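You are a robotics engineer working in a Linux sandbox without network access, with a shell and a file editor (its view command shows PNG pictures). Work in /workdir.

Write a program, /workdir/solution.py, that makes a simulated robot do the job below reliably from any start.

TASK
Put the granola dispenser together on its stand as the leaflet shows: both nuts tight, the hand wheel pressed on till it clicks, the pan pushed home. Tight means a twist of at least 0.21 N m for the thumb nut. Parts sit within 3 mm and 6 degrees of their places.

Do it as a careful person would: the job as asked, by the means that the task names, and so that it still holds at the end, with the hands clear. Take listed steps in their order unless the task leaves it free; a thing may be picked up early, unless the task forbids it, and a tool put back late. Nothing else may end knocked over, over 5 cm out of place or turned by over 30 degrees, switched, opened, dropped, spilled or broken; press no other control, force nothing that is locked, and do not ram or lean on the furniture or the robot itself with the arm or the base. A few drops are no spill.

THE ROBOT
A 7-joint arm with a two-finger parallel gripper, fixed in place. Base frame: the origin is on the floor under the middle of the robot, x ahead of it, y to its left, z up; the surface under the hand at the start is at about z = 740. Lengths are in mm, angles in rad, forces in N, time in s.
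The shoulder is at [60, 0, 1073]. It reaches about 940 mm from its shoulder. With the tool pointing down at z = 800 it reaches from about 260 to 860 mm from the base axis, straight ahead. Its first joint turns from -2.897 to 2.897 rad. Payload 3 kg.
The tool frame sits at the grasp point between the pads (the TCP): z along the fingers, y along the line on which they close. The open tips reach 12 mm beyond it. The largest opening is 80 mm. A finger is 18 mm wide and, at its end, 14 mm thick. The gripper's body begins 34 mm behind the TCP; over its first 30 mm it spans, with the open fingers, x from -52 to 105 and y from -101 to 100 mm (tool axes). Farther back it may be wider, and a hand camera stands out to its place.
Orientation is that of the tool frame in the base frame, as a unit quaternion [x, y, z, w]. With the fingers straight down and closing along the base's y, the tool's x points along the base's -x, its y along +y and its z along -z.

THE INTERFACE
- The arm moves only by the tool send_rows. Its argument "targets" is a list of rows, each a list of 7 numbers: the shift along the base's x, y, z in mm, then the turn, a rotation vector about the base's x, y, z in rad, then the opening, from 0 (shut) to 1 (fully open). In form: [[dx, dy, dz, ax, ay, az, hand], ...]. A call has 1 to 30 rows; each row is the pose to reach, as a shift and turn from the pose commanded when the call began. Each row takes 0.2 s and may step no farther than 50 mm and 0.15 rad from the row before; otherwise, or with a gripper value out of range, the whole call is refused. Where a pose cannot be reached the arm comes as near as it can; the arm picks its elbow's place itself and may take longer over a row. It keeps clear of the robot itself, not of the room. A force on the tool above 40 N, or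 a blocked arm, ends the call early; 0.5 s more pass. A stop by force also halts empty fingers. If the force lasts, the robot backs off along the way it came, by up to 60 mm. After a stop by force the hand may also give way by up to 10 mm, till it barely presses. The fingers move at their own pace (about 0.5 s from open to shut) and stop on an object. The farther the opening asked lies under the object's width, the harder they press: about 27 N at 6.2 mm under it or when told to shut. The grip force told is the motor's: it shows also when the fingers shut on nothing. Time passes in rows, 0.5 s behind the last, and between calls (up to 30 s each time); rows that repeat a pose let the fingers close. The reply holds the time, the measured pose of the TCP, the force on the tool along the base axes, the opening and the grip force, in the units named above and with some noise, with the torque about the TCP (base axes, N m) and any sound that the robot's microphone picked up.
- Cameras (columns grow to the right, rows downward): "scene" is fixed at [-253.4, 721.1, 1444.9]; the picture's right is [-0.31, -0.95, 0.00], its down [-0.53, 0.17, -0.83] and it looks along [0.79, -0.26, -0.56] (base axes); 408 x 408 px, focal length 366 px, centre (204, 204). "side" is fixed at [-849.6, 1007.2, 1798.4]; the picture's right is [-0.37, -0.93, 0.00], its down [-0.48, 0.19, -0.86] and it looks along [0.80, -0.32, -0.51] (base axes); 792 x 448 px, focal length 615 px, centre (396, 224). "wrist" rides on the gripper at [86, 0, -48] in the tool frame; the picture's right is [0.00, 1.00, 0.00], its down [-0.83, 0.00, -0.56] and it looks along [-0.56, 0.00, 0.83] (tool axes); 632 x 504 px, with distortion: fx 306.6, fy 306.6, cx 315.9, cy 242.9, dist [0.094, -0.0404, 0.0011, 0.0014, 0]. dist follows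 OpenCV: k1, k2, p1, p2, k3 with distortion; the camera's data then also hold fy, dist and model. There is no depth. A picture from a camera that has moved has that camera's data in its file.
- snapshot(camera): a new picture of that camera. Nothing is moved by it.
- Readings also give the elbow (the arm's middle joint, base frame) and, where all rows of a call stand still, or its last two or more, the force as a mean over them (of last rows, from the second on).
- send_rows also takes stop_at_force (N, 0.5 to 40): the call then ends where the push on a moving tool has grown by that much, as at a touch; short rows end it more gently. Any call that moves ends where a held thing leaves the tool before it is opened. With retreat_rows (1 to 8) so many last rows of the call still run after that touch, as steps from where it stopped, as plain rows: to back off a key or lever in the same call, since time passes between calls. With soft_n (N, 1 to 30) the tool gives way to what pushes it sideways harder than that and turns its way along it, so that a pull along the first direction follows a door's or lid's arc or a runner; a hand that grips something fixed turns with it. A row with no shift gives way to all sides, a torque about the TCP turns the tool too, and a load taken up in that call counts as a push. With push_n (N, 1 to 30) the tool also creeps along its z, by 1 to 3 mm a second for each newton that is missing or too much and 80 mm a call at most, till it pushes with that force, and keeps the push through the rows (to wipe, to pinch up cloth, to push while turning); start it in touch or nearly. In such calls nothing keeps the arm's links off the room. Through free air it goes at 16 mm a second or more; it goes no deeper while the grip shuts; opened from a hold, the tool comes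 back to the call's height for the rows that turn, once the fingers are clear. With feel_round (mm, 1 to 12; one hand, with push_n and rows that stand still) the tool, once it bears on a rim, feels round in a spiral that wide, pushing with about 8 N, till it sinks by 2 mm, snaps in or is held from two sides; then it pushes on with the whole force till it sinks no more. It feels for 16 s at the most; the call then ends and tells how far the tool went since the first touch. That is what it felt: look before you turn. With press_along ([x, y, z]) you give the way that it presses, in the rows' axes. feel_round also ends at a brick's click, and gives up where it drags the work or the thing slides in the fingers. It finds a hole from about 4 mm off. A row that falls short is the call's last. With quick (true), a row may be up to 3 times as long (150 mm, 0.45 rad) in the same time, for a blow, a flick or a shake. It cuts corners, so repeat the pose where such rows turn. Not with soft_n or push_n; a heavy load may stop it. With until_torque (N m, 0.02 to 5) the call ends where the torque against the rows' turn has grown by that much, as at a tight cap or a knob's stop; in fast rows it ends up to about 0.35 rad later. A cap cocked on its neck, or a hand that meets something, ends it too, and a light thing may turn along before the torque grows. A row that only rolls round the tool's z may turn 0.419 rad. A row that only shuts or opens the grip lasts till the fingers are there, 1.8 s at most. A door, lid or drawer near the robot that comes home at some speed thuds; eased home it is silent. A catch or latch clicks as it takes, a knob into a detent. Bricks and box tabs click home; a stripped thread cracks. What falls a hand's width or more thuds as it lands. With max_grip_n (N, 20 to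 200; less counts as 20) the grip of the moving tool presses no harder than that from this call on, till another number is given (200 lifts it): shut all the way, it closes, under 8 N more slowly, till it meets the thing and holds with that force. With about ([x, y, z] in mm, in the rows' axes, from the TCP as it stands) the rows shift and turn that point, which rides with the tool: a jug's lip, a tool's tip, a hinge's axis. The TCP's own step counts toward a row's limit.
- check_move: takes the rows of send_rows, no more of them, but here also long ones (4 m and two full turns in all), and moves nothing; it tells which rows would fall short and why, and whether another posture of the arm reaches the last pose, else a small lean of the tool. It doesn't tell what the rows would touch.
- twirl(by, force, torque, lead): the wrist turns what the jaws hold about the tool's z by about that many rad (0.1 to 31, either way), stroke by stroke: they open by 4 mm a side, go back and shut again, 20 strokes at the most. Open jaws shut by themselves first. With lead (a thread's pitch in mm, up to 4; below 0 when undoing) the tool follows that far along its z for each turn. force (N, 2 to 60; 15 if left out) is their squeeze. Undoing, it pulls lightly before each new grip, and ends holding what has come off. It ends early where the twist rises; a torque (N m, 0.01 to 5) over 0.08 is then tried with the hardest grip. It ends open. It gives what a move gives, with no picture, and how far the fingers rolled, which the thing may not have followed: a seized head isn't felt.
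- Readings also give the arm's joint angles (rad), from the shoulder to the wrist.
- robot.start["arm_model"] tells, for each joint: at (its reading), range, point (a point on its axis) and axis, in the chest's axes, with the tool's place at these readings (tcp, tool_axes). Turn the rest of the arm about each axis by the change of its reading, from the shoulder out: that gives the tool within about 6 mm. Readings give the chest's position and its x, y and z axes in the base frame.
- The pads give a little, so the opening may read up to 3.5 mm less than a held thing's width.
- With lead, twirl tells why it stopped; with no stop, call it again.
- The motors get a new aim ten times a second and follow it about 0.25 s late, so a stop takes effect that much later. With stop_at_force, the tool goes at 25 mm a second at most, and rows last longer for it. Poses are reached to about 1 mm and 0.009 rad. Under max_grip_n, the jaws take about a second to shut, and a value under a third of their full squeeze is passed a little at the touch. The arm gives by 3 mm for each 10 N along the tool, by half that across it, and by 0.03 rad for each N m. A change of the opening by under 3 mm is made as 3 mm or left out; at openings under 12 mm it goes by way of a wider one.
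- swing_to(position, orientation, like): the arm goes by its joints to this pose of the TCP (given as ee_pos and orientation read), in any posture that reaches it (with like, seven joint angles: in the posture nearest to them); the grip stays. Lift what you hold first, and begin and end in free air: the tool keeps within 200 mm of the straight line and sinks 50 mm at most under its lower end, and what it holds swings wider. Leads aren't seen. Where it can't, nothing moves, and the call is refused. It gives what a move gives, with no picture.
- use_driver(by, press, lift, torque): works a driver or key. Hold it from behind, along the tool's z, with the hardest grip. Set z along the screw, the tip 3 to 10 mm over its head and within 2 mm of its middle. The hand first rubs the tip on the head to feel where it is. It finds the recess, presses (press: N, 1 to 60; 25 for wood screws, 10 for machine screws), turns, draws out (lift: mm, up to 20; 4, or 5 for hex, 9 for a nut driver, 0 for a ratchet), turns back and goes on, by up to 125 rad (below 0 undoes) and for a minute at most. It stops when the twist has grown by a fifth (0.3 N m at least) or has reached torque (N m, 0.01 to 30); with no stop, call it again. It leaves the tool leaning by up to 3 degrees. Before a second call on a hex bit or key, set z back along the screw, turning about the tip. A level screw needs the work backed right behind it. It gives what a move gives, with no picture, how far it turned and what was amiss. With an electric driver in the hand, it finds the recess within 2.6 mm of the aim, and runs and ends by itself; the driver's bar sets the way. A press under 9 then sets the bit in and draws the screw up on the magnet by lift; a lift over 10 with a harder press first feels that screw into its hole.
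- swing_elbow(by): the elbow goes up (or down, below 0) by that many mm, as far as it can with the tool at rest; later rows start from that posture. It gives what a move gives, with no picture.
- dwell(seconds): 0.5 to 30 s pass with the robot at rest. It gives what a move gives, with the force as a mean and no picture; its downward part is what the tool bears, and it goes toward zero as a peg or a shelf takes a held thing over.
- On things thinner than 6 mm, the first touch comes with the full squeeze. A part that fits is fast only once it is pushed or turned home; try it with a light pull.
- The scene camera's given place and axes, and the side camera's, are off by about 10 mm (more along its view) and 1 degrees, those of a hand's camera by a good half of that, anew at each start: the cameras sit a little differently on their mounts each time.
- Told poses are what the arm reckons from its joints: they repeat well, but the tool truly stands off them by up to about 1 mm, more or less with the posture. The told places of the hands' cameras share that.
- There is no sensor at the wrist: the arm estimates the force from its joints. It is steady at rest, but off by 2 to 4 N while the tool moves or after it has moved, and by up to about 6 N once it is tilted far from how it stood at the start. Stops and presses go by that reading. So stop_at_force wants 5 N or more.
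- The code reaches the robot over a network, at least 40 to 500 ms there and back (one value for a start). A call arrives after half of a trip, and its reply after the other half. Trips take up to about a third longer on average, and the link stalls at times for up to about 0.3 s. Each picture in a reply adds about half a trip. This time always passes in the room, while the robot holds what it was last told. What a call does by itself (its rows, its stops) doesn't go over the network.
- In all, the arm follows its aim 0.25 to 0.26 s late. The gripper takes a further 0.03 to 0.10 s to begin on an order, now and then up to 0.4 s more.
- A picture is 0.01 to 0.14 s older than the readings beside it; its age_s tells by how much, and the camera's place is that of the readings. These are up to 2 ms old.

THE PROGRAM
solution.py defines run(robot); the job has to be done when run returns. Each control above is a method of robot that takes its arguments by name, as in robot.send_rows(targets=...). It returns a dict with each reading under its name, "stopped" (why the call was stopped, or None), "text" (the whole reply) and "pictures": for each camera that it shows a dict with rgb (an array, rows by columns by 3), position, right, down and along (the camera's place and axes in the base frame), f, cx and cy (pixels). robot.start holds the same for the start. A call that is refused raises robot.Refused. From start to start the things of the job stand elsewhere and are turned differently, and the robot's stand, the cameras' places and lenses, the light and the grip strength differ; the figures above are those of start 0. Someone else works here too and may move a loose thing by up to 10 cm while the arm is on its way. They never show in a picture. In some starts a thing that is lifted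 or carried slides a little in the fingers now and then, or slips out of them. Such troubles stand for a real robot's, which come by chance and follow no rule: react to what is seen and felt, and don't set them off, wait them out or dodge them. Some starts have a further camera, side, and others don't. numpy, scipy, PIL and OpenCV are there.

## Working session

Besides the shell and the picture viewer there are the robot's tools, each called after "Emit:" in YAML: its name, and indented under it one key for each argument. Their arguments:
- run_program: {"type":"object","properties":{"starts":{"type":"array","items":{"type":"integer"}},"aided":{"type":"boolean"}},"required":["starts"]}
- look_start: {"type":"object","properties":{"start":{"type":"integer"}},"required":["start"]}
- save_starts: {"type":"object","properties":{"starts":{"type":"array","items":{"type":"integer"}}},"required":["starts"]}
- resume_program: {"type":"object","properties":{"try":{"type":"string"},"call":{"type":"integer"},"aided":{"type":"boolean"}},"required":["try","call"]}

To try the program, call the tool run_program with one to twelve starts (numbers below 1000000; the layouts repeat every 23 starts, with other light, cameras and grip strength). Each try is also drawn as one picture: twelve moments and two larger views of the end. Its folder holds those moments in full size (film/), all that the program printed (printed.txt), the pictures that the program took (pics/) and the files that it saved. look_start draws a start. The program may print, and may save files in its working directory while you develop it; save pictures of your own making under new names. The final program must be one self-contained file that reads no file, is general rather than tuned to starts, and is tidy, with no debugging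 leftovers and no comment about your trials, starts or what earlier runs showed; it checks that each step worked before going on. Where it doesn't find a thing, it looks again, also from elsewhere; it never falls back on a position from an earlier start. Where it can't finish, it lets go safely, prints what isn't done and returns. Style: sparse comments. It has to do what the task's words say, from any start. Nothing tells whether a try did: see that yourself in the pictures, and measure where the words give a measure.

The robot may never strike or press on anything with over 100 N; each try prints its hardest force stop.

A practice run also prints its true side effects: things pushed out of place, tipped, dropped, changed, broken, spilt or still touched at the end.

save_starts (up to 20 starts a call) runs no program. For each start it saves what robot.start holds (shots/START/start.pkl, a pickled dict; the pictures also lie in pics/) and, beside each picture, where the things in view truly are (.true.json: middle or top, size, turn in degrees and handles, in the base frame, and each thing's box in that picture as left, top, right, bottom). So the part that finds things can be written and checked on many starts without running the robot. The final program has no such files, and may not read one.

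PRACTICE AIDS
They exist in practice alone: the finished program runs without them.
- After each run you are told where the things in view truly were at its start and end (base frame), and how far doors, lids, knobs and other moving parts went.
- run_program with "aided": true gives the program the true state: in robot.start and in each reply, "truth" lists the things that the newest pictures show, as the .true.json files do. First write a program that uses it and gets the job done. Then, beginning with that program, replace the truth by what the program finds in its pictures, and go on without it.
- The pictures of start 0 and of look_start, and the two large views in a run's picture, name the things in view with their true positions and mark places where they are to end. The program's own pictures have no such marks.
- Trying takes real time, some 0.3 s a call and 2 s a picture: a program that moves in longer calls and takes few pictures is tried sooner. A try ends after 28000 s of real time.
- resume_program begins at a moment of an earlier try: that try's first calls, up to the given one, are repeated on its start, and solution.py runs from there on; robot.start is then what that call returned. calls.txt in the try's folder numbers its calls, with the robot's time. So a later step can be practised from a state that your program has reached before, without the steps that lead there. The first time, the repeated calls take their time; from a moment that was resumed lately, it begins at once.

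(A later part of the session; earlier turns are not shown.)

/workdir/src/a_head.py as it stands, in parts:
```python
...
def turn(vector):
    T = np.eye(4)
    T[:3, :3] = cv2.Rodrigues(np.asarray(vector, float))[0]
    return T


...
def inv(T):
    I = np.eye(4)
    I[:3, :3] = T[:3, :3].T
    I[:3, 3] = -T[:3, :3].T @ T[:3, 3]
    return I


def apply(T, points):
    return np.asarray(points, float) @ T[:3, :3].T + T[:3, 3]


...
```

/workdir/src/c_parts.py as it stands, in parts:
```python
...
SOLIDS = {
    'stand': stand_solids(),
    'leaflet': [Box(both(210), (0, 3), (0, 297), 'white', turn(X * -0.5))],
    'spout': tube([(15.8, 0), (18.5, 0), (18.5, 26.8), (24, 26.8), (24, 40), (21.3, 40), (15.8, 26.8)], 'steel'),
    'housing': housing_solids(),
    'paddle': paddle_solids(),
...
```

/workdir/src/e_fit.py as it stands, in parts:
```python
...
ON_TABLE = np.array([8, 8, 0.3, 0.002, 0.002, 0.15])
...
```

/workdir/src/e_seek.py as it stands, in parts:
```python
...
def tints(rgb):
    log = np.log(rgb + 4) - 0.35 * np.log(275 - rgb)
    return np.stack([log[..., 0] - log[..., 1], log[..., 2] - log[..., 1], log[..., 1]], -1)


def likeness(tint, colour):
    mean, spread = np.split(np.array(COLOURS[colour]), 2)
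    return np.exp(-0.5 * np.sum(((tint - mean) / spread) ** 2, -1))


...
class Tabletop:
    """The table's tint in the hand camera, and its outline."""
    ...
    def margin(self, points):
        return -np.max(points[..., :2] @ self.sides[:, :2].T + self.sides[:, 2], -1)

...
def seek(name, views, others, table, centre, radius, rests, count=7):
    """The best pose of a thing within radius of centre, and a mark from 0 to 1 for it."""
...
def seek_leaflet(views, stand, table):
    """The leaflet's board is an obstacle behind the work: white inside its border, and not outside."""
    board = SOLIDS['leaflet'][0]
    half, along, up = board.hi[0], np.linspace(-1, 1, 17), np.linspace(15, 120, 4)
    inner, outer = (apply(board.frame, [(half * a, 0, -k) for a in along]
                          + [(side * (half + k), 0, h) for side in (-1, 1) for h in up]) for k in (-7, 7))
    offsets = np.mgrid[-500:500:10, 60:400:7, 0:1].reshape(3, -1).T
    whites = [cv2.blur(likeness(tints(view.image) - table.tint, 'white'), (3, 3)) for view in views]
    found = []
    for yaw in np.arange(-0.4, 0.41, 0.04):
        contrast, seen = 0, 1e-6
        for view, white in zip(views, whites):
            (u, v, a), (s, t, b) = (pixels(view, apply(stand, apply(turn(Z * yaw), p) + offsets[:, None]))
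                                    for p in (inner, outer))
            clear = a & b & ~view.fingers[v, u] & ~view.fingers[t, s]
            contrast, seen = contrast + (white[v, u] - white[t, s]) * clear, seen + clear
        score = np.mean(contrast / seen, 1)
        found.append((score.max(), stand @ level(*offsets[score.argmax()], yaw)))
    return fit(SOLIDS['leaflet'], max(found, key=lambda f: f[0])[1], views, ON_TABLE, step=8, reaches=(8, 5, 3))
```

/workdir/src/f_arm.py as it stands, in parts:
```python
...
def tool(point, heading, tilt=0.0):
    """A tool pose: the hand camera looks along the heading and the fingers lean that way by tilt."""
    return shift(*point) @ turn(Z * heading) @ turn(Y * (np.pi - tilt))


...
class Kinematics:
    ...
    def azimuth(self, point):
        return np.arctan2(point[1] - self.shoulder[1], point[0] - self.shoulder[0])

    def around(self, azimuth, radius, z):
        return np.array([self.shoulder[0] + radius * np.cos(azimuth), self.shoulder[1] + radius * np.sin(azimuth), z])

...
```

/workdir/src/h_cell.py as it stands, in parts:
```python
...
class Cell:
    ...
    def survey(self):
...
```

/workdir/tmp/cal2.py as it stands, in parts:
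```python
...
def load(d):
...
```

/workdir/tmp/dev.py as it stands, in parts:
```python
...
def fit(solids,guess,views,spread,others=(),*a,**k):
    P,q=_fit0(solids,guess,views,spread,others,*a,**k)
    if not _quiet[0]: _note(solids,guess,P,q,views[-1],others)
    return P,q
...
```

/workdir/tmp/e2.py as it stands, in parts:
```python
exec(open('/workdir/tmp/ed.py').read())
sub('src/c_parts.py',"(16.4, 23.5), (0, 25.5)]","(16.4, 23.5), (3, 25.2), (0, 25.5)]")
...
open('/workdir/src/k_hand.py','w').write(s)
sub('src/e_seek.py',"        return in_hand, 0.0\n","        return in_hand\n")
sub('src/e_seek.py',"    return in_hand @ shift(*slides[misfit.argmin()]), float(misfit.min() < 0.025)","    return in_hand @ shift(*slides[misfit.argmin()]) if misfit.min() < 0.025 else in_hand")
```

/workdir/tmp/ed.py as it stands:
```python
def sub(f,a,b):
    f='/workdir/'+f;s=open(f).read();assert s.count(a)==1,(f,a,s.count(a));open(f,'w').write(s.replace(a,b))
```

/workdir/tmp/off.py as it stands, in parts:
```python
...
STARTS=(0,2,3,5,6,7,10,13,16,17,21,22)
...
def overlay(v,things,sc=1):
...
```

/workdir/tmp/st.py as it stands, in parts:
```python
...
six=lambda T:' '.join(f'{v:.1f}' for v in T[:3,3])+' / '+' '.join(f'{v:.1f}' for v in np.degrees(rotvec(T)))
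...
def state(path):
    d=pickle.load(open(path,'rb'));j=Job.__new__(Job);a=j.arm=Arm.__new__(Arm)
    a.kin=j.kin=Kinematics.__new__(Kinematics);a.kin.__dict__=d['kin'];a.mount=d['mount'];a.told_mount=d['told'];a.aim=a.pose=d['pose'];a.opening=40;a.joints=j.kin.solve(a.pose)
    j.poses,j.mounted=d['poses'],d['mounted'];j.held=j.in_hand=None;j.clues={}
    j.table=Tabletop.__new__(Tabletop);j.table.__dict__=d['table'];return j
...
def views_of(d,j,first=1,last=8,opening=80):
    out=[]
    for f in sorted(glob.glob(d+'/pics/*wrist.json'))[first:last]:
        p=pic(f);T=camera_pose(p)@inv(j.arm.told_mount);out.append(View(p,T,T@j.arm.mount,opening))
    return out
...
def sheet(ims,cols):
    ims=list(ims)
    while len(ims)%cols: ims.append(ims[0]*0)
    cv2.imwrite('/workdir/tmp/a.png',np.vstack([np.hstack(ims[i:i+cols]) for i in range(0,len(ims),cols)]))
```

```bash
cd /workdir; cat src/l_job.py; cat tmp/dev.py tmp/run1.py tmp/mk.sh tmp/rs.sh tmp/mid.sh tmp/brief.sh tmp/st.py tmp/p11.py tmp/nut.py
```

```text
# ---------------------------------------------------------------- the steps of the leaflet

PITCH, SWEEP, NUT_GAP, TIGHT = 1.25, 0.85, 36, 0.4
ON_STUD = np.array([0.3, 0.3, 3, 0.002, 0.002, 0.002])


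def sits(name, pose):
    """Whether a pose in the stand's frame is the part's place. Turns about its own axle don't count."""
    seat = SEATS[name]
    axes = [2] if kind(name) in ROUND else [1] if name == 'paddle' else [1, 2]
    return (np.linalg.norm(apply(pose, middle(name)) - apply(seat, middle(name))) < 2.5
            and all(abs(pose[:3, k] @ seat[:3, k]) > np.cos(np.radians(5)) for k in axes))


class Job(Handler):
    def put(self, name):
        if name not in self.mounted:
            self.pick(name)
            seat = self.turned_seat(FIRST[name])
            self.insert(seat, 2.0)
            self.mounted[name] = seat
            self.let_go()

    def shove(self, touch, way, travel, force):
        """Pushes with the shut fingers from the pose at which they touch; gives how far they got."""
        arm = self.arm

        def along(distance):
            return self.poses['stand'] @ shift(*way * distance) @ touch

        self.travel(back(along(-12), 30))
        arm.set_opening(0)
        self.line(along(-12), 8)
        for limit, step in ((10, 2.5), (force, 1)):
            arm.line(along(travel + 10), step, stop_at_force=limit)
        self.line(shift(*self.poses['stand'][:3, :3] @ way * -2) @ arm.pose, 2)
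        reached = (inv(self.poses['stand']) @ arm.pose - touch)[:3, 3] @ way + 2
        self.line(along(reached - 12), 5)
        self.line(back(arm.aim, 40))
        arm.set_opening(60)
        return reached

    def press_on(self, name):
        self.arm.clicked = False
        if name not in self.mounted:
            self.pick(name)
            seat = self.turned_seat(SEATS[name])
            self.arm.clicked = False
            self.insert(seat, 3.0)
            if not self.arm.clicked:
                self.press(seat, PUSH[name])
            self.mounted[name] = seat
            self.let_go()
        if not self.arm.clicked:
            self.shove(tool((0, -75, AXLE + 3), np.pi / 2, 0.75), Y, 0, 34)

    def slide_in(self, name):
        self.put(name)
        self.shove(tool((0, -118.8, 25), np.pi / 2, 0.44), Y, SLIDE, 22)
        self.mounted[name] = SEATS[name]

    def tighten(self, idle):
        """One slow stroke; True if the nut stopped it, and then took the twist over the idle reading."""
        arm = self.arm
        arm.set_opening(0)
        if arm.send([arm.aim @ turn(Z * a) for a in np.linspace(0, 1.35, 28)[1:]], until_torque=0.28):
            return False
        for _ in range(7):
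            arm.send([arm.aim @ turn(Z * 0.045)])
            if arm.twist - idle > TIGHT:
                return True
        return False

    def screw_on(self, name):
        arm, grip = self.arm, GRIPS['nut'][0]
        seat = min((SEATS[name] @ turn(Z * a) for a in (0, np.pi)), key=lambda T: max(
            self.pose_cost(self.poses['stand'] @ T @ turn(Z * a) @ grip.pose, NUT_GAP, self.things(name))
            for a in (-SWEEP, 0, SWEEP)))
        if name in self.mounted:
            height = (inv(seat) @ self.mounted[name])[2, 3]
            arm.set_opening(grip.opening)
            self.travel(self.poses['stand'] @ seat @ shift(z=height + 35) @ grip.pose)
            self.line(back(arm.aim, -35), 5)
        else:
            self.pick(name)
            height = self.insert(seat @ turn(Z * SWEEP), 11)
        self.held, self.grip, self.in_hand = None, grip, inv(grip.pose)

        def open_and_turn_to(angle):
            now = yaw_of(inv(self.poses['stand'] @ seat) @ arm.pose @ self.in_hand)
            arm.roll(NUT_GAP, self.tool_at(seat @ turn(Z * now), height), now - angle)

        tight, idle = False, []
        for stroke in range(45):
            self.mounted[name] = seat @ shift(z=height)
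            open_and_turn_to(SWEEP)
            if stroke % 5 == 0:
                pose, share = self.measure(name, ON_STUD)
                if share > 0.55:
                    height = max(0, (inv(seat) @ pose)[2, 3])
            if height > 0.9:
                arm.roll(0, arm.aim, 2 * SWEEP, until_torque=0.5)
                idle.append(arm.twist)
            elif tight := self.tighten(np.median(idle or [0])):
                break
            height = max(0, height - PITCH * SWEEP / np.pi)
        open_and_turn_to(0)
        self.let_go()
        if not tight:
            raise Failed('it does not get tight')

    def check(self, name):
        """Whether the part is seen in its place. If it isn't, notes where it is instead."""
        pose, share = self.measure(name)
        if share < 0.55 or not sits(name, pose):
            stand, seat = self.poses['stand'], self.mounted[name]
            leans = [0 * X] + [turn(Z * a)[:3, 0] * 0.2 for a in np.arange(8) * np.pi / 4]
            guesses = [stand @ seat @ shift(z=height) @ turn(lean)
                       for height in np.arange(-4, ENTRY[kind(name)] + 4, 12) for lean in leans]
            pose, mark = self.study(name, apply(stand @ seat, middle(name)), guesses)
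            pose = inv(stand) @ pose
            if mark < 0.3 or not sits(name, pose):
                off = inv(seat) @ pose
                if mark > 0.3 and kind(name) in ('nut', 'wheel', 'pan') and off[2, 2] > 0.98 and abs(off[0, 3]) < 4:
                    self.mounted[name] = seat @ shift(z=off[2, 3])
                else:
                    del self.mounted[name]
                    self.poses[name] = stand @ pose
                    if mark < 0.45:
                        self.forget(name)
                return False
        return True

    def recover(self, error):
        """Gets the hand empty and free after a step that failed."""
        name = self.held
        if name and isinstance(error, Slipped):
            self.held, pose = None, self.arm.pose @ self.in_hand
            self.clues[name].append(pose)
            if gap(pose, self.poses['stand'] @ FIRST[name])[0] < ENTRY[kind(name)] + 40:
                self.mounted[name] = FIRST[name]
                self.let_go()
                self.check(name)
        elif name:
            self.put_aside()
        else:
            self.arm.set_opening(max(self.arm.opening + 9, 36))
            self.arm.line(back(self.arm.pose, 40), 8, stop_at_force=10)

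    def mount(self, name):
        step = {'nut': self.screw_on, 'wheel': self.press_on, 'pan': self.slide_in}.get(kind(name), self.put)
        trouble = None
        for _ in range(8):
            try:
                if trouble:
                    self.recover(trouble)
                step(name)
                if self.check(name):
                    return
                trouble = None
            except Failed as error:
                trouble = error
        raise trouble or Failed('it does not sit right')

    def withdraw(self):
        """Sets down what is still held, and takes the hand up and away from the work."""
        arm = self.arm
        if self.held:
            try:
                self.put_aside()
            except Failed:
                pass
        if self.held:
            arm.line(raised(arm.aim, TABLE - arm.aim[2, 3]), 4, stop_at_force=6)
            self.let_go()
        azimuth = self.kin.azimuth(arm.aim[:3, 3])
        try:
            self.travel(tool(self.kin.around(azimuth, 380, TABLE + 400), azimuth))
        except Failed:
            arm.line(back(arm.pose, 60), 8, stop_at_force=10)


# ======== development hooks
import pickle as _pk, traceback as _tb
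_log=open('log.txt','w',buffering=1)
def L(*a): print(*a,file=_log)
_rec0=Job.recover
def _rec(s,e): L('NOTE recover',repr(e),s.held);_rec0(s,e)
Job.recover=_rec
_J=[None];_n=[0,0]
def _six(T): return ' '.join(f'{v:.1f}' for v in T[:3,3])+' / '+' '.join(f'{v:.1f}' for v in np.degrees(rotvec(T)))
class _Rob:
    def __init__(s,r): s._r=r;s.start=r.start;s.Refused=r.Refused
    def __getattr__(s,k):
        f=getattr(s._r,k)
        def g(**kw):
            _n[0]+=1
            r=f(**kw)
            if k=='snapshot': _n[1]+=1;_J[0].truth=r.get('truth');return r
            t=[l for l in r['text'].split('\n') if not l.startswith(('time','ee_pos','orientation','contact_force','wrist_torque','opening','finger_force','joint','elbow','chest','mean force','stops so far'))]
            o={a:b for a,b in kw.items() if a not in('targets','position','orientation','like','press_along')}
            L(f"  #{_n[0]} {k[:5]}{len(kw.get('targets',[])) or ''} {o or ''} t{r['time']:.0f} p{r['ee_pos']} F{np.round(r['contact_force'],1).tolist()} T{r['wrist_torque']} o{r['opening']} g{r['finger_force']}",' '.join(t).replace('the force on the tool changed by as much as was asked','FORCE').replace("; the commanded pose now lies on the row's line, as far along as the tool got",'').replace('; the commanded pose is now the measured one','')[:330])
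            return r
        return g
_fit0=fit;_quiet=[0];_shots=[]
def _note(solids,guess,P,q,v,others):
    n=next((n for n,s in {**SOLIDS,**{a+'+':b for a,b in SOUGHT.items()}}.items() if s is solids),'asm')
    L(f'    fit{len(_shots)} {n} q{q:.2f} d {_six(inv(guess)@P)}')
    _,uv,_=outline(solids,P,v,v.camera,others,2)
    if not hasattr(v,'num'):
        v.num=len(_shots);_pk.dump({a:b for a,b in v.__dict__.items() if a not in('image','fingers','edge_maps','maps')},open(f'v{v.num:03d}.pkl','wb'))
    _shots.append((n,v.num,guess,P,q,uv));_pk.dump(_shots,open('fits.pkl','wb'))
def fit(solids,guess,views,spread,others=(),*a,**k):
    P,q=_fit0(solids,guess,views,spread,others,*a,**k)
    if not _quiet[0]: _note(solids,guess,P,q,views[-1],others)
    return P,q
_cal0=Cell.calibrate
def _cal(s,v):
    _quiet[0]+=1;q=_cal0(s,v);_quiet[0]-=1
    L('calibrate',np.round(q,2),_six(s.poses['stand']),'mount',_six(inv(s.arm.told_mount)@s.arm.mount));return q
Cell.calibrate=_cal
_seek0=seek
def seek(*a,**k):
    _quiet[0]+=1
    P,m=_seek0(*a,**k);_quiet[0]-=1
    L(f'    seek {a[0]} {m:.2f}',None if P is None else _six(P));return P,m
_sc0=seek_closely
def seek_closely(name,views,others,table,poses):
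    _quiet[0]+=1;P,m=_sc0(name,views,others,table,poses);_quiet[0]-=1
    for v in views: _note(SOLIDS[name],poses[0],P,m,v,others)
    return P,m
_sih=seek_in_hand
def seek_in_hand(solids,view,others,table,H):
    _quiet[0]+=1;G,q=_sih(solids,view,others,table,H);_quiet[0]-=1
    _note(solids,view.tool@H,view.tool@G,q,view,others);return G,q
def _wrap(cls,name,show=None):
    f=getattr(cls,name)
    def g(self,*a,**k):
        L(name,*[x for x in a if isinstance(x,(str,int,float))])
        try: r=f(self,*a,**k)
        except Exception as e: L(name,'RAISED',repr(e));raise
        if show: L(name,'->',show(self,r,a))
        return r
    setattr(cls,name,g)
_tl=lambda g:g and f't{np.degrees(np.arcsin(-g.pose[2,0])):.0f}/a{np.degrees(gap(g.pose,g.entry)[1]):.0f} w{g.width}'
_wrap(Handler,"pick");_wrap(Job,"shove",lambda s,r,a:r);_wrap(Job,"tighten",lambda s,r,a:r);_wrap(Job,"screw_on");_wrap(Handler,"insert");_wrap(Cell,"travel") if 0 else 0;_wrap(Cell,'relocate');_wrap(Handler,'set_down');_wrap(Job,'check',lambda s,r,a:r);_wrap(Job,'recover');_wrap(Cell,'study',lambda s,r,a:(round(r[1],2),'tip',round(float(np.degrees(np.arccos(r[0][2,2])))),_six(r[0])))
_wrap(Planner,'choose_righting',lambda s,r,a:(round(r[0],1),_tl(r[1]),r[3] is not None and _six(r[3])));_wrap(Handler,'grasp',lambda s,r,a:(r,_tl(a[2])))
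_wrap(Handler,'choose_draw',lambda s,r,a:(round(r[0],1),_tl(r[1])))
_wrap(Handler,'lower',lambda s,r,a:(r,_six(inv(s.poses['stand']@a[0])@s.arm.pose@s.in_hand)))
_wrap(Handler,'sight',lambda s,r,a:'in hand '+_six(s.grip.pose@s.in_hand)+' stand '+_six(s.poses['stand']))
_wrap(Handler,'measure',lambda s,r,a:(round(r[1],2),_six(inv(s.mounted[a[0]])@r[0])))
_wrap(Handler,'feel',lambda s,r,a:(r,_six(inv(s.poses['stand']@a[0])@s.arm.pose@s.in_hand)))
_wrap(Handler,'press',lambda s,r,a:r)
def _save(j,tag):
    L('STATE',tag,'call',_n[0])
    _pk.dump(dict(pose=j.arm.pose,poses=j.poses,mounted=j.mounted,table=j.table.__dict__,mount=j.arm.mount,told=j.arm.told_mount,grip=j.arm.grip,kin=j.kin.__dict__),open(f'state_{tag}.pkl','wb'))
def _load(cls,robot,path):
    d=_pk.load(open(path,'rb'))
    j=cls.__new__(cls);a=j.arm=Arm.__new__(Arm);a.robot=robot;a.clicked=False
    a.kin=j.kin=Kinematics.__new__(Kinematics);a.kin.__dict__=d['kin'];a.grip=d['grip'];a.mount=d['mount'];a.told_mount=d['told']
    j.poses,j.mounted=d['poses'],d['mounted'];j.held=j.in_hand=None;j.clues={}
    j.table=Tabletop.__new__(Tabletop);j.table.__dict__=d['table']
    _J[0]=j;a.note(robot.dwell(seconds=0.5));L('RESUME off by',gap(a.pose,d['pose']));assert gap(a.pose,d['pose'])[0]<8
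    return j

def run(robot):
    j=_J[0]=Job(_Rob(robot))
    try:
        j.survey();_save(j,'survey')
        for n in SEATS: j.mount(n);_save(j,n.replace(' ',''))
        print('done')
    except Exception as e: L(_tb.format_exc());print('failed',list(j.mounted)[-1:],repr(e))
    j.withdraw()
cd /workdir; cat src/[a-z]_*.py tmp/dev.py ${1:-tmp/run1.py} > solution.py; python3 -m py_compile solution.py && echo built
# rs.sh rundir tag [runfile]
cd /workdir; (cat ${3:-tmp/run2.py}; echo "STATE='/workdir/runs/$1/state_$2.pkl'") > tmp/_r.py; bash tmp/mk.sh tmp/_r.py; grep "STATE $2 " runs/$1/log.txt
grep -vE "^  #|^    fit|^  File|^    [a-z~^]|^     |^Trace|^sight$|^study [a-z ]*$|^grasp [a-z ]*$|^choose_[a-z]* [a-z ]*$|^(lower|feel|press|measure|check)( [a-z0-9. ]*)?$" $1/log.txt | sed 's/np.float64//g; s/ stand .*//' | sed -E 's/([0-9]\.[0-9][0-9])[0-9]+/\1/g' | cut -c1-130
#!/bin/bash
# brief.sh rundir...
for d in "$@"; do echo "== $d"; grep -E "RAISED|left the tool|heard|^measure ->|^STATE|^lower ->|^feel ->|^press ->|grasp -> \(False|^choose_draw ->|^calibrate|^relocate|sight ->|^NOTE" $d/log.txt | sed 's/np.float64//g; s/ stand .*//; s/^  \(#[0-9]*\) send.* \(t[0-9]*\) p\(\[[^]]*\]\).*\] o/\1 \2 \3 o/' | awk '/^sight/{split($0,a," "); if (a[5]^2+a[6]^2+a[7]^2<6 && a[9]^2+a[10]^2+a[11]^2<9) next} {print}' | sed -E 's/([0-9]\.[0-9][0-9])[0-9]+/\1/g' | cut -c1-150; done
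exec(open('/workdir/tmp/off.py').read())
import types
six=lambda T:' '.join(f'{v:.1f}' for v in T[:3,3])+' / '+' '.join(f'{v:.1f}' for v in np.degrees(rotvec(T)))
tl=lambda g:g and f't{np.degrees(np.arcsin(-g.pose[2,0])):.0f}/a{np.degrees(gap(g.pose,g.entry)[1]):.0f}'
def state(path):
    d=pickle.load(open(path,'rb'));j=Job.__new__(Job);a=j.arm=Arm.__new__(Arm)
    a.kin=j.kin=Kinematics.__new__(Kinematics);a.kin.__dict__=d['kin'];a.mount=d['mount'];a.told_mount=d['told'];a.aim=a.pose=d['pose'];a.opening=40;a.joints=j.kin.solve(a.pose)
    j.poses,j.mounted=d['poses'],d['mounted'];j.held=j.in_hand=None;j.clues={}
    j.table=Tabletop.__new__(Tabletop);j.table.__dict__=d['table'];return j
def lv(d,n):
    v=View.__new__(View);v.__dict__=pickle.load(open(f'{d}/v{n:03d}.pkl','rb'));v.image=v.rgb.astype(np.float32);v.maps={};return v
def pic(f):
    p=json.load(open(f));p['rgb']=cv2.imread(f[:-4]+'png')[...,::-1].copy();return p
def views_of(d,j,first=1,last=8,opening=80):
    out=[]
    for f in sorted(glob.glob(d+'/pics/*wrist.json'))[first:last]:
        p=pic(f);T=camera_pose(p)@inv(j.arm.told_mount);out.append(View(p,T,T@j.arm.mount,opening))
    return out
def crop(v,P,k,w,h,things=(),gamma=.6,step=4):
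    c=v.project(apply(inv(v.camera),P));M=np.array([[-k,0,w/2+k*c[0]],[0,-k,h/2+k*c[1]]])
    im=cv2.warpAffine(((v.rgb[...,::-1]/255.)**gamma*255).astype(np.uint8),M,(w,h),flags=cv2.INTER_CUBIC)
    for s,T in things:
        for u in outline(s,T,v,v.camera,[],step)[1]@M[:,:2].T+M[:,2]: cv2.circle(im,tuple(u.round().astype(int).tolist()),1,(255,0,255),-1)
    return im
def sheet(ims,cols):
    ims=list(ims)
    while len(ims)%cols: ims.append(ims[0]*0)
    cv2.imwrite('/workdir/tmp/a.png',np.vstack([np.hstack(ims[i:i+cols]) for i in range(0,len(ims),cols)]))
exec(open('/workdir/tmp/st.py').read())
d='runs/025_start53';j=state(d+'/state_survey.pkl')
vs=views_of(d,j,1,4)
oth=j.things('spout','wheel','left nut','right nut')
for spot,v in spots('spout',vs,oth,j.table,j.poses['stand'][:3,3],520,12):
    g=rough_poses(SOLIDS['spout'],v,oth,j.table,spot,21,[np.eye(4)])[0]
    P,m=judge(SOLIDS['spout'],g,vs,oth,j.table);print(spot.round(),round(m,2),six(P),[round(colour_marks(SOLIDS['spout'],P,w,oth,j.table).mean(),2) for w in vs])
P=shift(391,377,740)
for w in vs:
    u,v,_=pixels(w,apply(P,np.array([[0,0,40],[10,0,40],[-10,0,40],[0,12,40],[0,-12,40],[22,0,40],[-22,0,40]])));print((tints(cv2.blur(w.image,(3,3))[v,u])-j.table.tint).round(2).tolist())
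F=pickle.load(open(d+'/fits.pkl','rb'))
ims=[crop(lv(d,F[i][1]),apply(F[i][3],[0,0,20]),2,330,300,[(SOLIDS['spout'],F[i][3])],step=3) for i in (1,2)]+[crop(vs[1],apply(P,[0,0,20]),4,330,300)]
d='runs/025_start48';j=state(d+'/state_survey.pkl');vs=views_of(d,j,1,4)
ims+=[cv2.resize(overlay(v,j.things()),(330,300),interpolation=cv2.INTER_AREA) for v in vs]
sheet(ims,3)
import re,sys
for d in sys.argv[1:]:
    print('\n==',d,end='')
    for l in open(d+'/log.txt'):
        m=re.search(r'T\[[^,]*,[^,]*, ([-\d.]+)\] o([\d.]+)',l)
        if 'until_torque\': 0.2' in l or 'until_torque\': 0.3' in l:
            s=re.search(r'in row (\d+)',l);print('\n',l.split()[0],m[1],'o'+m[2],'STOP'+s[1] if s else '',end=' ')
        elif 'dwell' in l: print(m[1],end=' ')
        elif re.search(r'send_1 ',l): print(f'[{m[1]} o{m[2]}]',end=' ')
        elif l.startswith('STATE') and 'nut' in l: print('\n'+l.strip(),end='')
        if 'crack' in l: print('CRACK')
```

```bash
cd /workdir; ls runs | tr '\n' ' '; python3 tmp/nut.py runs/025_start46 runs/025_start48 runs/025_start49 runs/025_start50 runs/025_start51 | cut -c1-200; cat tmp/off.py
```

```text
002_start1 004_start1 005_start1 006_start6 007_start0 007_start10 007_start13 007_start16 007_start17 007_start2 007_start21 007_start22 007_start3 007_start5 007_start6 007_start7 008_start1 009_start1 010_start1 011_start1 012_start0 013_start0 014_start0 015_start0 016_start1 016_start25 016_start29 017_start29 018_start29 019_start29 020_start29 021_start29 022_start29 023_start1 024_start1 025_start46 025_start48 025_start49 025_start50 025_start51 025_start53 
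== runs/025_start46
 #171 -0.01 o27.3  
 #175 0.0 o27.1  
 #178 0.19 o27.5 STOP9 [0.23 o27.5] [0.14 o27.5] [0.14 o27.5] [-0.01 o27.5] [0.07 o27.5] [0.01 o27.5] [0.06 o27.3] 
 #188 0.03 o27.5  
 #191 -0.1 o27.1 STOP27 [0.26 o27.1] [0.35 o27.1] [0.48 o27.1] 
STATE leftnut call 199
 #267 0.18 o27.5  
 #270 0.07 o27.3  
 #273 -0.12 o27.1 STOP26 [0.28 o27.1] [0.36 o27.1] [0.45 o27.1] [0.63 o27.1] 
STATE rightnut call 282[-0.04 o20.2] 
== runs/025_start48[0.03 o74.2] 
 #163 -0.05 o27.8  
 #166 -0.26 o27.2 STOP27 [0.16 o27.2] [0.35 o27.2] [0.47 o27.2] 
STATE leftnut call 174
 #241 0.05 o27.2  
 #244 0.06 o27.2  
 #247 0.07 o27.2  
 #250 -0.11 o27.2 STOP9 [0.16 o27.2] [0.06 o27.2] [0.26 o27.2] [0.11 o27.2] [0.23 o27.2] [0.39 o27.2] 
STATE rightnut call 261
== runs/025_start49[-0.04 o73.8] 
 #173 0.1 o27.1  
 #176 -0.03 o27.1 STOP16 [0.18 o27.1] [0.28 o27.1] [0.21 o27.1] [0.44 o27.1] 
STATE leftnut call 185
 #251 -0.07 o28.1  
 #254 0.08 o28.2  
 #257 0.05 o28.1 STOP18 [0.04 o28.1] [0.21 o28.1] [0.14 o28.1] [0.09 o28.1] [0.24 o28.1] [0.28 o28.1] [0.35 o28.1] 
 #267 -0.07 o27.1 STOP7 [0.36 o27.1] [0.34 o27.1] [0.48 o27.1] 
STATE rightnut call 275[0.03 o0.0] [0.02 o20.2] 
== runs/025_start50
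 #169 0.03 o28.0  
 #172 -0.15 o28.0 STOP11 [-0.19 o28.0] [-0.16 o28.0] [-0.04 o28.0] [-0.1 o28.0] [-0.03 o28.0] [-0.09 o28.0] [-0.01 o28.0] 
 #182 -0.11 o27.2 STOP11 [0.23 o27.2] [0.22 o27.2] [0.23 o27.2] [0.42 o27.4] 
STATE leftnut call 191
 #259 -0.09 o28.0  
 #262 -0.08 o28.0  
 #265 0.12 o27.7  
 #268 -0.11 o26.9 STOP5 [0.3 o26.9] [0.34 o26.9] [0.44 o26.9] 
STATE rightnut call 276[-0.27 o52.9] 
== runs/025_start51
 #175 0.12 o28.4  
 #178 0.09 o28.1  
 #181 0.21 o27.7 STOP12 [0.18 o27.7] [0.2 o27.7] [0.14 o27.7] [0.15 o27.7] [0.16 o27.7] [0.01 o27.7] [-0.01 o27.7] 
 #191 -0.2 o27.1 STOP15 [0.41 o27.1] [0.32 o27.1] [0.39 o27.1] [0.42 o27.1] [0.57 o27.1] 
STATE leftnut call 201
 #270 0.02 o28.4  
 #273 0.13 o28.1 STOP20 [0.34 o28.1] [0.33 o28.4] [0.36 o28.4] [0.34 o28.4] [0.34 o28.4] [0.32 o28.4] [0.26 o28.4] 
 #283 -0.25 o28.1 STOP3 [0.17 o28.1] [-0.02 o27.7] [-0.01 o27.4] [-0.03 o27.1] [0.32 o27.1] [0.31 o27.1] [0.31 o27.1] 
 #293 -0.13 o28.4 STOP2 [0.17 o28.4] [-0.02 o28.1] [0.03 o28.1] [-0.06 o28.1] [-0.03 o27.7] [0.04 o27.4] [0.25 o27.1] 
 #304 -0.15 o28.4 STOP2 [0.22 o28.4] [0.09 o28.1] [0.11 o28.1] [0.07 o28.1] [-0.06 o27.7] [-0.03 o27.4] [0.1 o27.1] 
 #314 -0.24 o28.4 STOP2 [0.2 o28.4] [0.13 o28.1] [0.1 o28.1] [0.05 o28.1] [-0.14 o27.7] [-0.06 o27.4] [-0.09 o27.1] 
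 #324 -0.2 o27.1 STOP8 [0.45 o27.1] [0.57 o27.1] 
STATE rightnut call 331[0.41 o36.0] [-0.03 o20.1] 
import pickle,glob,time,json,sys
for f in sorted(glob.glob('/workdir/src/[a-z]_*.py')): exec(compile(open(f).read(),f,'exec'))
NAMES={'steel spout':'spout','wheel housing':'housing','housing cover':'cover','paddle wheel':'paddle','sealing collar':'collar','clear hopper':'hopper','hopper lid':'lid','spill pan':'pan','granola name tag':'tag','thumb nut':'nut','black hand wheel':'wheel','draining block':'drainer','card block':'block'}
def truth_poses(tr):
    out={}
    for t in tr:
        n=NAMES.get(t['name'])
        if not n: continue
        T=level(t['centre'][0],t['centre'][1],t['foot_top_z'][0],np.radians(t['yaw']))
        if n in('paddle','pan'): T=T@shift(y=10.3)
        if n in out: n+='2'
        out[n]=T
    if 'hopper' in out: out['drainer']=shift(z=-3)@out['hopper']
    if 'tag' in out: out['block']=shift(z=-4)@out['tag']
    return out
def survey(s):
    o,m=pickle.load(open(f'/workdir/runs/007_start{s}/survey.pkl','rb'))
    vs=[View(p,camera_pose(p)@inv(m),camera_pose(p),80) for p,_ in o]
    tr=json.load(open(glob.glob(f'/workdir/shots/{s}/pics/*side*.true.json')[0] if glob.glob(f'/workdir/shots/{s}/pics/*side*.true.json') else glob.glob(f'/workdir/shots/{s}/pics/*scene*.true.json')[0]))['things']
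    return vs,truth_poses(tr)
STARTS=(0,2,3,5,6,7,10,13,16,17,21,22)
def moved(solids,T):
    import copy
    out=[]
    for s in solids:
        c=copy.copy(s);c.frame=T@s.frame;out.append(c)
    return out
def overlay(v,things,sc=1):
    im=cv2.resize(v.rgb[...,::-1],None,fx=sc,fy=sc,interpolation=cv2.INTER_CUBIC).copy()
    for i,(s,T) in enumerate(things):
        _,uv,_=outline(s,T,v,v.camera,things[:i]+things[i+1:],3 if sc==1 else 2)
        for u in ((uv+.5)*sc).astype(int):
            if sc>1: cv2.circle(im,tuple(map(int,u)),1,(255,0,255),-1)
            else: im[u[1],u[0]]=(255,0,255)
    return im[::-1,::-1]
```

```bash
cd /workdir; bash tmp/mid.sh runs/025_start53 | head -60; tail -30 runs/025_start53/log.txt | cut -c1-220
```

```text
calibrate [0.87 0.9  0.87 0.82 0.83 0.92 0.78] 639.1 398.3 740.0 / 0.1 -0.0 -45.0 mount 2.7 -0.7 -5.1 / -0.1 -0.2 -0.6
STATE survey call 15
pick spout
choose_draw -> (inf, None)
pick RAISED Failed('no grip within reach')
recover
NOTE recover Failed('no grip within reach') None
pick spout
relocate spout
study -> ((0.69), 'tip', 78, '762.0 603.8 758.1 / 77.1 13.8 17.0')
choose_righting -> (inf, None, False)
choose_draw -> (inf, None)
pick RAISED Failed('no grip within reach')
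recover
NOTE recover Failed('no grip within reach') None
pick spout
relocate spout
relocate RAISED Failed('no free way')
pick RAISED Failed('no free way')
recover
NOTE recover Failed('no free way') None
pick spout
relocate spout
relocate RAISED Failed('no free way')
pick RAISED Failed('no free way')
recover
NOTE recover Failed('no free way') None
pick spout
relocate spout
relocate RAISED Failed('no free way')
pick RAISED Failed('no free way')
recover
NOTE recover Failed('no free way') None
pick spout
relocate spout
relocate RAISED Failed('no free way')
pick RAISED Failed('no free way')
recover
NOTE recover Failed('no free way') None
pick spout
relocate spout
relocate RAISED Failed('no free way')
pick RAISED Failed('no free way')
recover
NOTE recover Failed('no free way') None
pick spout
relocate spout
relocate RAISED Failed('no free way')
pick RAISED Failed('no free way')
<run_path>.Failed: no free way

    ~~~~^^^^^^
  File "solution.py", line 1669, in put
    self.pick(name)
    ~~~~~~~~~^^^^^^
  File "solution.py", line 1891, in g
    try: r=f(self,*a,**k)
           ~^^^^^^^^^^^^^
  File "solution.py", line 1532, in pick
    self.relocate(name)
    ~~~~~~~~~~~~~^^^^^^
  File "solution.py", line 1891, in g
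    try: r=f(self,*a,**k)
           ~^^^^^^^^^^^^^
  File "solution.py", line 1246, in relocate
    for views, centre, radius in self.lookouts(name):
                                 ~~~~~~~~~~~~~^^^^^^
  File "solution.py", line 1241, in lookouts
    yield self.overview(self.kin.azimuth(stand) + swing, radius), stand, 650
          ~~~~~~~~~~~~~^^^^^^^^^^^^^^^^^^^^^^^^^^^^^^^^^^^^^^^^^
  File "solution.py", line 1133, in overview
    return [self.look_from(tool(self.kin.around(a, radius, TABLE + 370), a, 0.0))
            ~~~~~~~~~~~~~~^^^^^^^^^^^^^^^^^^^^^^^^^^^^^^^^^^^^^^^^^^^^^^^^^^^^^^^
  File "solution.py", line 1114, in look_from
    self.travel(T)
    ~~~~~~~~~~~^^^
  File "solution.py", line 1095, in travel
    raise Failed('no free way')
<run_path>.Failed: no free way

  #36 send_8 {'stop_at_force': 10} t71 p[594.1, 431.8, 976.7] F[-1.0, -0.8, -0.2] T[0.01, -0.09, -0.22] o80.0 g0.1 out of reach, approached as far as the arm can: row 1 (row 1: the arm is stretched; short by 6.0 mm and 0
```

```bash
cd /workdir; for d in runs/016_* runs/025_*; do echo -n "$d: "; awk '/^STATE survey/{exit} /seek /{printf "%s %s, ", $2, $3} /fit0 leaflet/{printf "LEAF %s, ", $3}' $d/log.txt; echo; done; python3 - <<'E'
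import pickle
o,m=pickle.load(open('/workdir/runs/007_start0/survey.pkl','rb'))
print(len(o));print([ (p['position'],p['along']) for p,_ in o])
E
ls runs/025_start53; cat runs/025_start53/*.txt | grep -v "^ " | head -5 | cut -c1-300
```

```text
runs/016_start1: stand 0.64, LEAF q0.59, paddle 0.82, block 0.88, collar 0.86, drainer 0.85, lid 0.89, cover 0.87, housing 0.89, pan 0.84, spout 0.82, wheel 0.88, nut 0.87, nut 0.89, 
runs/016_start25: stand 0.79, LEAF q0.81, paddle 0.74, block 0.81, collar 0.77, drainer 0.72, lid 0.86, cover 0.80, housing 0.88, pan 0.73, spout 0.78, wheel 0.82, nut 0.85, nut 0.76, 
runs/016_start29: stand 0.79, LEAF q0.81, paddle 0.79, block 0.85, collar 0.77, drainer 0.79, lid 0.87, cover 0.86, housing 0.88, pan 0.73, spout 0.79, wheel 0.86, nut 0.90, nut 0.87, 
runs/025_start46: stand 0.74, LEAF q0.65, paddle 0.74, block 0.93, collar 0.82, drainer 0.80, lid 0.88, cover 0.83, housing 0.84, pan 0.76, spout 0.70, wheel 0.83, nut 0.83, nut 0.81, 
runs/025_start48: stand 0.76, LEAF q0.28, paddle 0.75, block 0.86, collar 0.81, drainer 0.81, lid 0.87, cover 0.86, housing 0.90, pan 0.81, spout 0.87, wheel 0.87, nut 0.87, nut 0.83, 
runs/025_start49: stand 0.84, LEAF q0.80, paddle 0.75, block 0.85, collar 0.82, drainer 0.72, lid 0.91, cover 0.81, housing 0.92, pan 0.75, spout 0.73, wheel 0.85, nut 0.87, nut 0.89, 
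runs/025_start50: stand 0.75, LEAF q0.66, paddle 0.77, block 0.92, collar 0.85, drainer 0.70, lid 0.86, cover 0.84, housing 0.95, pan 0.82, spout 0.83, wheel 0.88, nut 0.88, nut 0.93, 
runs/025_start51: stand 0.65, LEAF q0.58, paddle 0.77, block 0.92, collar 0.83, drainer 0.81, lid 0.90, cover 0.77, housing 0.86, pan 0.74, spout 0.79, wheel 0.85, nut 0.83, nut 0.93, 
runs/025_start53: stand 0.79, LEAF q0.59, paddle 0.72, block 0.90, collar 0.83, drainer 0.85, lid 0.87, cover 0.83, housing 0.91, pan 0.76, spout 0.49, wheel 0.85, nut 0.83, nut 0.80, 
3
[(array([ 425.3,  211.2, 1149.3]), array([ 0.3702,  0.2188, -0.9028])), (array([ 481.1,   31.6, 1149.6]), array([ 0.427 ,  0.0358, -0.9036])), (array([ 295.3,  349.3, 1148.3]), array([ 0.2482,  0.3625, -0.8984]))]
calls.txt
film
film.png
fits.pkl
log.txt
pics
printed.txt
solution.py
state_survey.pkl
v000.pkl
v001.pkl
v002.pkl
1 2.0 s send_rows
2 2.0 s snapshot
3 4.2 s send_rows
4 4.3 s snapshot
5 6.5 s send_rows
```

```bash
cd /workdir; cat > tmp/p12.py <<'E'
exec(open('/workdir/tmp/st.py').read())
ims=[]
for d in sorted(glob.glob('runs/016_*')+glob.glob('runs/025_*')):
    j=state(d+'/state_survey.pkl');vs=views_of(d,j,1,4)
    print(d,six(inv(j.poses['stand'])@j.poses['leaflet']))
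    if d.endswith(('48','53')): ims+=[cv2.resize(overlay(v,[(SOLIDS['leaflet'],j.poses['leaflet'])]),(474,378),interpolation=cv2.INTER_AREA) for v in vs]
sheet(ims,3)
E
python3 tmp/p12.py
```

```text
runs/016_start1 -285.1 186.4 -0.4 / -0.1 0.1 -3.5
runs/016_start25 -296.6 201.6 -0.0 / -0.0 0.3 2.0
runs/016_start29 -315.6 179.8 -1.8 / -0.1 -0.1 -1.9
runs/025_start46 -311.0 194.4 -2.1 / -0.2 -0.2 -2.5
runs/025_start48 363.1 380.1 -0.4 / 0.1 0.0 3.1
runs/025_start49 -315.6 195.0 0.6 / -0.0 -0.1 -2.5
runs/025_start50 -264.9 208.2 0.2 / -0.1 0.1 -1.9
runs/025_start51 -187.3 183.8 -2.4 / -0.4 -0.0 2.6
runs/025_start53 -229.5 193.1 -0.1 / 0.1 0.2 -4.1
```

View /workdir/tmp/a.png

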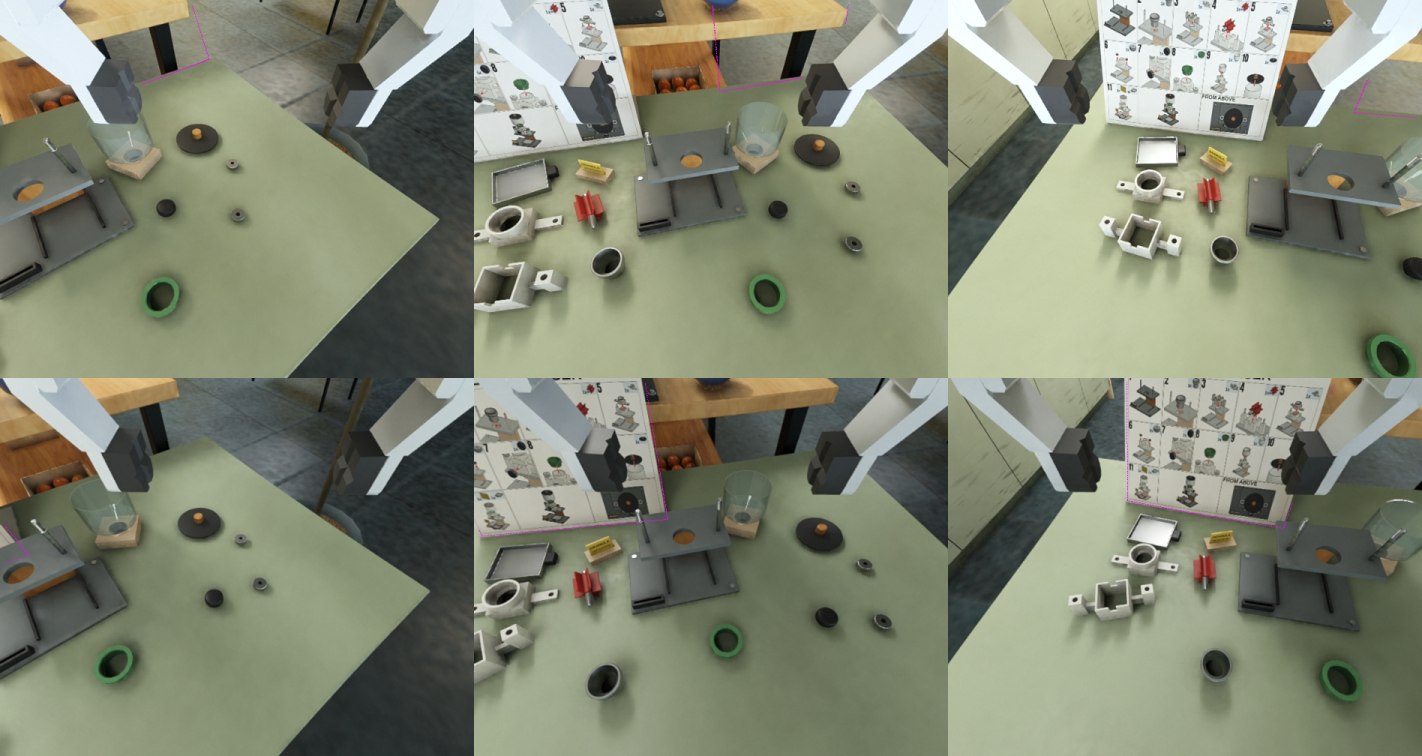

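```bash
cd /workdir; cp -r src tmp/src_bak2; cat tmp/ed.py; python3 - <<'E'
exec(open('/workdir/tmp/ed.py').read())
sub('e_seek.py','''is an obstacle behind the work: white inside its border, and not outside."""''','''is an obstacle behind the work. It is brighter just inside its border than outside."""''')
sub('e_seek.py','''    whites = [cv2.blur(likeness(tints(view.image) - table.tint, 'white'), (3, 3)) for view in views]
''','''    offsets = offsets[table.margin(apply(stand, offsets)) > 20]
    lights = [np.log(cv2.blur(view.image.min(2), (3, 3)) + 20) for view in views]
''')
sub('e_seek.py','''        for view, white in zip(views, whites):''','''        for view, light in zip(views, lights):''')
sub('e_seek.py','''contrast + (white[v, u] - white[t, s]) * clear, seen + clear''','''contrast + np.clip(light[v, u] - light[t, s], -0.3, 0.3) * clear, seen + clear''')
sub('e_seek.py','''    return fit(SOLIDS['leaflet'], max(found, key=lambda f: f[0])[1], views, ON_TABLE, step=8, reaches=(8, 5, 3))''',
'''    fits = [fit(SOLIDS['leaflet'], guess, views, ON_TABLE, [(SOLIDS['stand'], stand)], (8, 5, 3), 8)
            for _, guess in sorted(found, key=lambda f: -f[0])[:5]]
    return max(fits, key=lambda f: f[1])''')
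E
cat > tmp/p12.py <<'E'
exec(open('/workdir/tmp/st.py').read())
ims=[]
for d in sorted(glob.glob('runs/016_*')+glob.glob('runs/025_*')):
    j=state(d+'/state_survey.pkl');vs=views_of(d,j,1,4);t=time.time()
    P,q=seek_leaflet(vs,j.poses['stand'],j.table)
    print(d,six(inv(j.poses['stand'])@P),round(q,2),round(time.time()-t,1))
for s in STARTS:
    vs,tr=survey(s);tb=Tabletop(vs)
    kin=j.kin
    for view in vs:
        ahead = kin.azimuth(view.tool[:3, 3])
        rests = [turn(Z * (ahead - np.pi / 2 + yaw)) for yaw in np.arange(-0.8, 0.81, 0.08)]
        pose, mark = seek('stand', [view], [], tb, kin.around(ahead, 700, 0), 280, rests, 4)
        if mark>.5: break
    P,q=seek_leaflet(vs,pose,tb);print(s,round(mark,2),six(pose),'|',six(inv(pose)@P),round(q,2))
E
python3 tmp/p12.py
```

```text
def sub(f,a,b):
    f='/workdir/'+f;s=open(f).read();assert s.count(a)==1,(f,a,s.count(a));open(f,'w').write(s.replace(a,b))
runs/016_start1 -280.4 193.0 0.5 / 0.0 0.1 -2.0 0.87 1.3
runs/016_start25 -305.8 197.6 0.4 / 0.0 0.0 2.1 0.89 1.3
runs/016_start29 -310.9 185.8 0.5 / 0.0 0.1 -2.3 0.87 1.4
runs/025_start46 -315.2 195.0 0.5 / 0.0 0.0 -2.9 0.91 1.3
runs/025_start48 374.6 390.9 -0.0 / 0.0 0.0 -0.1 0.61 1.3
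runs/025_start49 -313.3 188.2 0.5 / 0.1 0.0 -2.3 0.94 1.3
runs/025_start50 -267.7 192.5 0.5 / 0.0 0.1 -1.2 0.86 1.3
runs/025_start51 -194.4 180.4 0.5 / 0.0 0.0 0.6 0.78 1.2
runs/025_start53 -232.5 193.7 0.1 / -0.0 -0.0 -3.1 0.84 1.4
0 0.81 640.5 407.5 740.5 / -0.1 -0.0 -44.6 | -316.2 201.3 0.2 / 0.0 -0.1 -3.2 0.65
2 0.7 637.7 403.9 740.5 / -0.0 0.0 -44.8 | -309.7 202.7 0.3 / 0.0 -0.0 2.0 0.67
3 0.75 638.5 395.3 740.6 / -0.1 -0.1 -45.2 | -315.5 196.2 0.1 / 0.0 0.0 -2.8 0.74
5 0.66 637.8 399.7 740.3 / -0.2 -0.1 -44.8 | -187.7 191.3 -0.1 / -0.0 0.0 1.5 0.63
6 0.78 723.1 24.3 739.8 / -0.0 0.1 -90.0 | -286.4 186.0 0.0 / 0.0 -0.0 -2.2 0.5
7 0.75 636.3 400.0 740.7 / -0.1 0.2 -44.8 | -227.6 197.1 0.0 / -0.0 -0.0 -3.5 0.63
10 0.87 643.3 394.0 739.8 / -0.0 -0.1 -45.5 | -291.6 190.7 0.0 / -0.0 0.1 0.7 0.74
13 0.86 637.5 394.7 740.6 / -0.1 0.0 -44.9 | -266.4 196.0 0.2 / 0.0 0.0 -2.7 0.76
16 0.87 573.4 473.4 740.5 / 0.1 0.1 -45.7 | -239.6 183.5 0.3 / 0.0 0.1 -0.6 0.59
17 0.9 642.6 397.7 740.3 / 0.0 0.1 -45.1 | -313.8 195.6 0.1 / 0.0 0.1 -0.9 0.9
21 0.81 635.9 393.3 739.3 / 0.1 0.0 -44.6 | -259.0 202.9 0.2 / 0.0 -0.3 -1.4 0.6
22 0.72 632.2 396.7 739.3 / 0.4 0.1 -45.3 | -266.5 192.7 -0.1 / -0.0 -0.0 1.3 0.54Traceback (most recent call last):
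  File "<stdin>", line 2, in <module>
  File "<string>", line 2, in sub
FileNotFoundError: [Errno 2] No such file or directory: '/workdir/e_seek.py'
```

```bash
cd /workdir; cat > tmp/ed.py <<'E'
def sub(f,a,b):
    f='/workdir/'+(f if '/' in f else 'src/'+f);s=open(f).read();assert s.count(a)==1,(f,a,s.count(a));open(f,'w').write(s.replace(a,b))
E
python3 - <<'E'
exec(open('/workdir/tmp/ed.py').read())
sub('e_seek.py','''is an obstacle behind the work: white inside its border, and not outside."""''','''is an obstacle behind the work. It is brighter just inside its border than outside."""''')
sub('e_seek.py','''    whites = [cv2.blur(likeness(tints(view.image) - table.tint, 'white'), (3, 3)) for view in views]
''','''    offsets = offsets[table.margin(apply(stand, offsets)) > 20]
    lights = [np.log(cv2.blur(view.image.min(2), (3, 3)) + 20) for view in views]
''')
sub('e_seek.py','''        for view, white in zip(views, whites):''','''        for view, light in zip(views, lights):''')
sub('e_seek.py','''contrast + (white[v, u] - white[t, s]) * clear, seen + clear''','''contrast + np.clip(light[v, u] - light[t, s], -0.3, 0.3) * clear, seen + clear''')
sub('e_seek.py','''    return fit(SOLIDS['leaflet'], max(found, key=lambda f: f[0])[1], views, ON_TABLE, step=8, reaches=(8, 5, 3))''',
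'''    fits = [fit(SOLIDS['leaflet'], guess, views, ON_TABLE, [(SOLIDS['stand'], stand)], (8, 5, 3), 8)
            for _, guess in sorted(found, key=lambda f: -f[0])[:5]]
    return max(fits, key=lambda f: f[1])''')
E
python3 tmp/p12.py
```

```text
runs/016_start1 -280.4 193.0 0.5 / 0.0 0.1 -2.1 0.94 1.4
runs/016_start25 -305.8 197.6 0.4 / 0.0 0.0 2.1 0.91 1.2
runs/016_start29 -310.8 185.7 0.5 / 0.0 0.1 -2.3 0.91 1.5
runs/025_start46 -315.1 195.0 0.5 / 0.0 0.0 -2.9 0.93 1.1
runs/025_start48 -305.7 198.2 0.2 / -0.0 0.1 2.3 0.96 1.3
runs/025_start49 -313.4 188.2 0.5 / 0.1 0.0 -2.3 0.97 1.3
runs/025_start50 -267.7 192.6 0.5 / 0.0 0.1 -1.2 0.94 1.6
runs/025_start51 -194.4 180.4 0.5 / 0.0 0.0 0.6 0.92 1.3
runs/025_start53 -232.5 193.7 0.1 / -0.0 -0.0 -3.1 0.92 1.3
0 0.81 640.5 407.5 740.5 / -0.1 -0.0 -44.6 | -314.0 201.5 0.0 / -0.0 0.1 -2.9 0.84
2 0.7 637.7 403.9 740.5 / -0.0 0.0 -44.8 | -309.7 202.6 0.3 / 0.0 -0.0 2.0 0.71
3 0.75 638.5 395.3 740.6 / -0.1 -0.1 -45.2 | -315.5 196.1 0.2 / 0.0 0.0 -2.7 0.77
5 0.66 637.8 399.7 740.3 / -0.2 -0.1 -44.8 | -187.9 191.6 -0.2 / -0.0 0.0 1.2 0.73
6 0.78 723.1 24.3 739.8 / -0.0 0.1 -90.0 | -247.2 184.7 0.0 / 0.0 0.0 -2.0 0.57
7 0.75 636.3 400.0 740.7 / -0.1 0.2 -44.8 | -234.9 197.9 -0.1 / -0.0 0.1 -3.2 0.67
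10 0.87 643.3 394.0 739.8 / -0.0 -0.1 -45.5 | -291.7 190.5 0.0 / -0.0 0.1 0.6 0.78
13 0.86 637.5 394.7 740.6 / -0.1 0.0 -44.9 | -266.4 196.0 0.2 / 0.0 0.0 -2.7 0.79
16 0.87 573.4 473.4 740.5 / 0.1 0.1 -45.7 | -239.8 183.1 0.2 / 0.0 0.1 -0.8 0.69
17 0.9 642.6 397.7 740.3 / 0.0 0.1 -45.1 | -313.8 195.7 0.1 / 0.0 0.1 -0.9 0.91
21 0.81 635.9 393.3 739.3 / 0.1 0.0 -44.6 | -259.1 202.8 0.1 / 0.0 -0.2 -1.5 0.67
22 0.72 632.2 396.7 739.3 / 0.4 0.1 -45.3 | -268.7 200.4 -0.1 / -0.0 -0.0 -1.9 0.61
```

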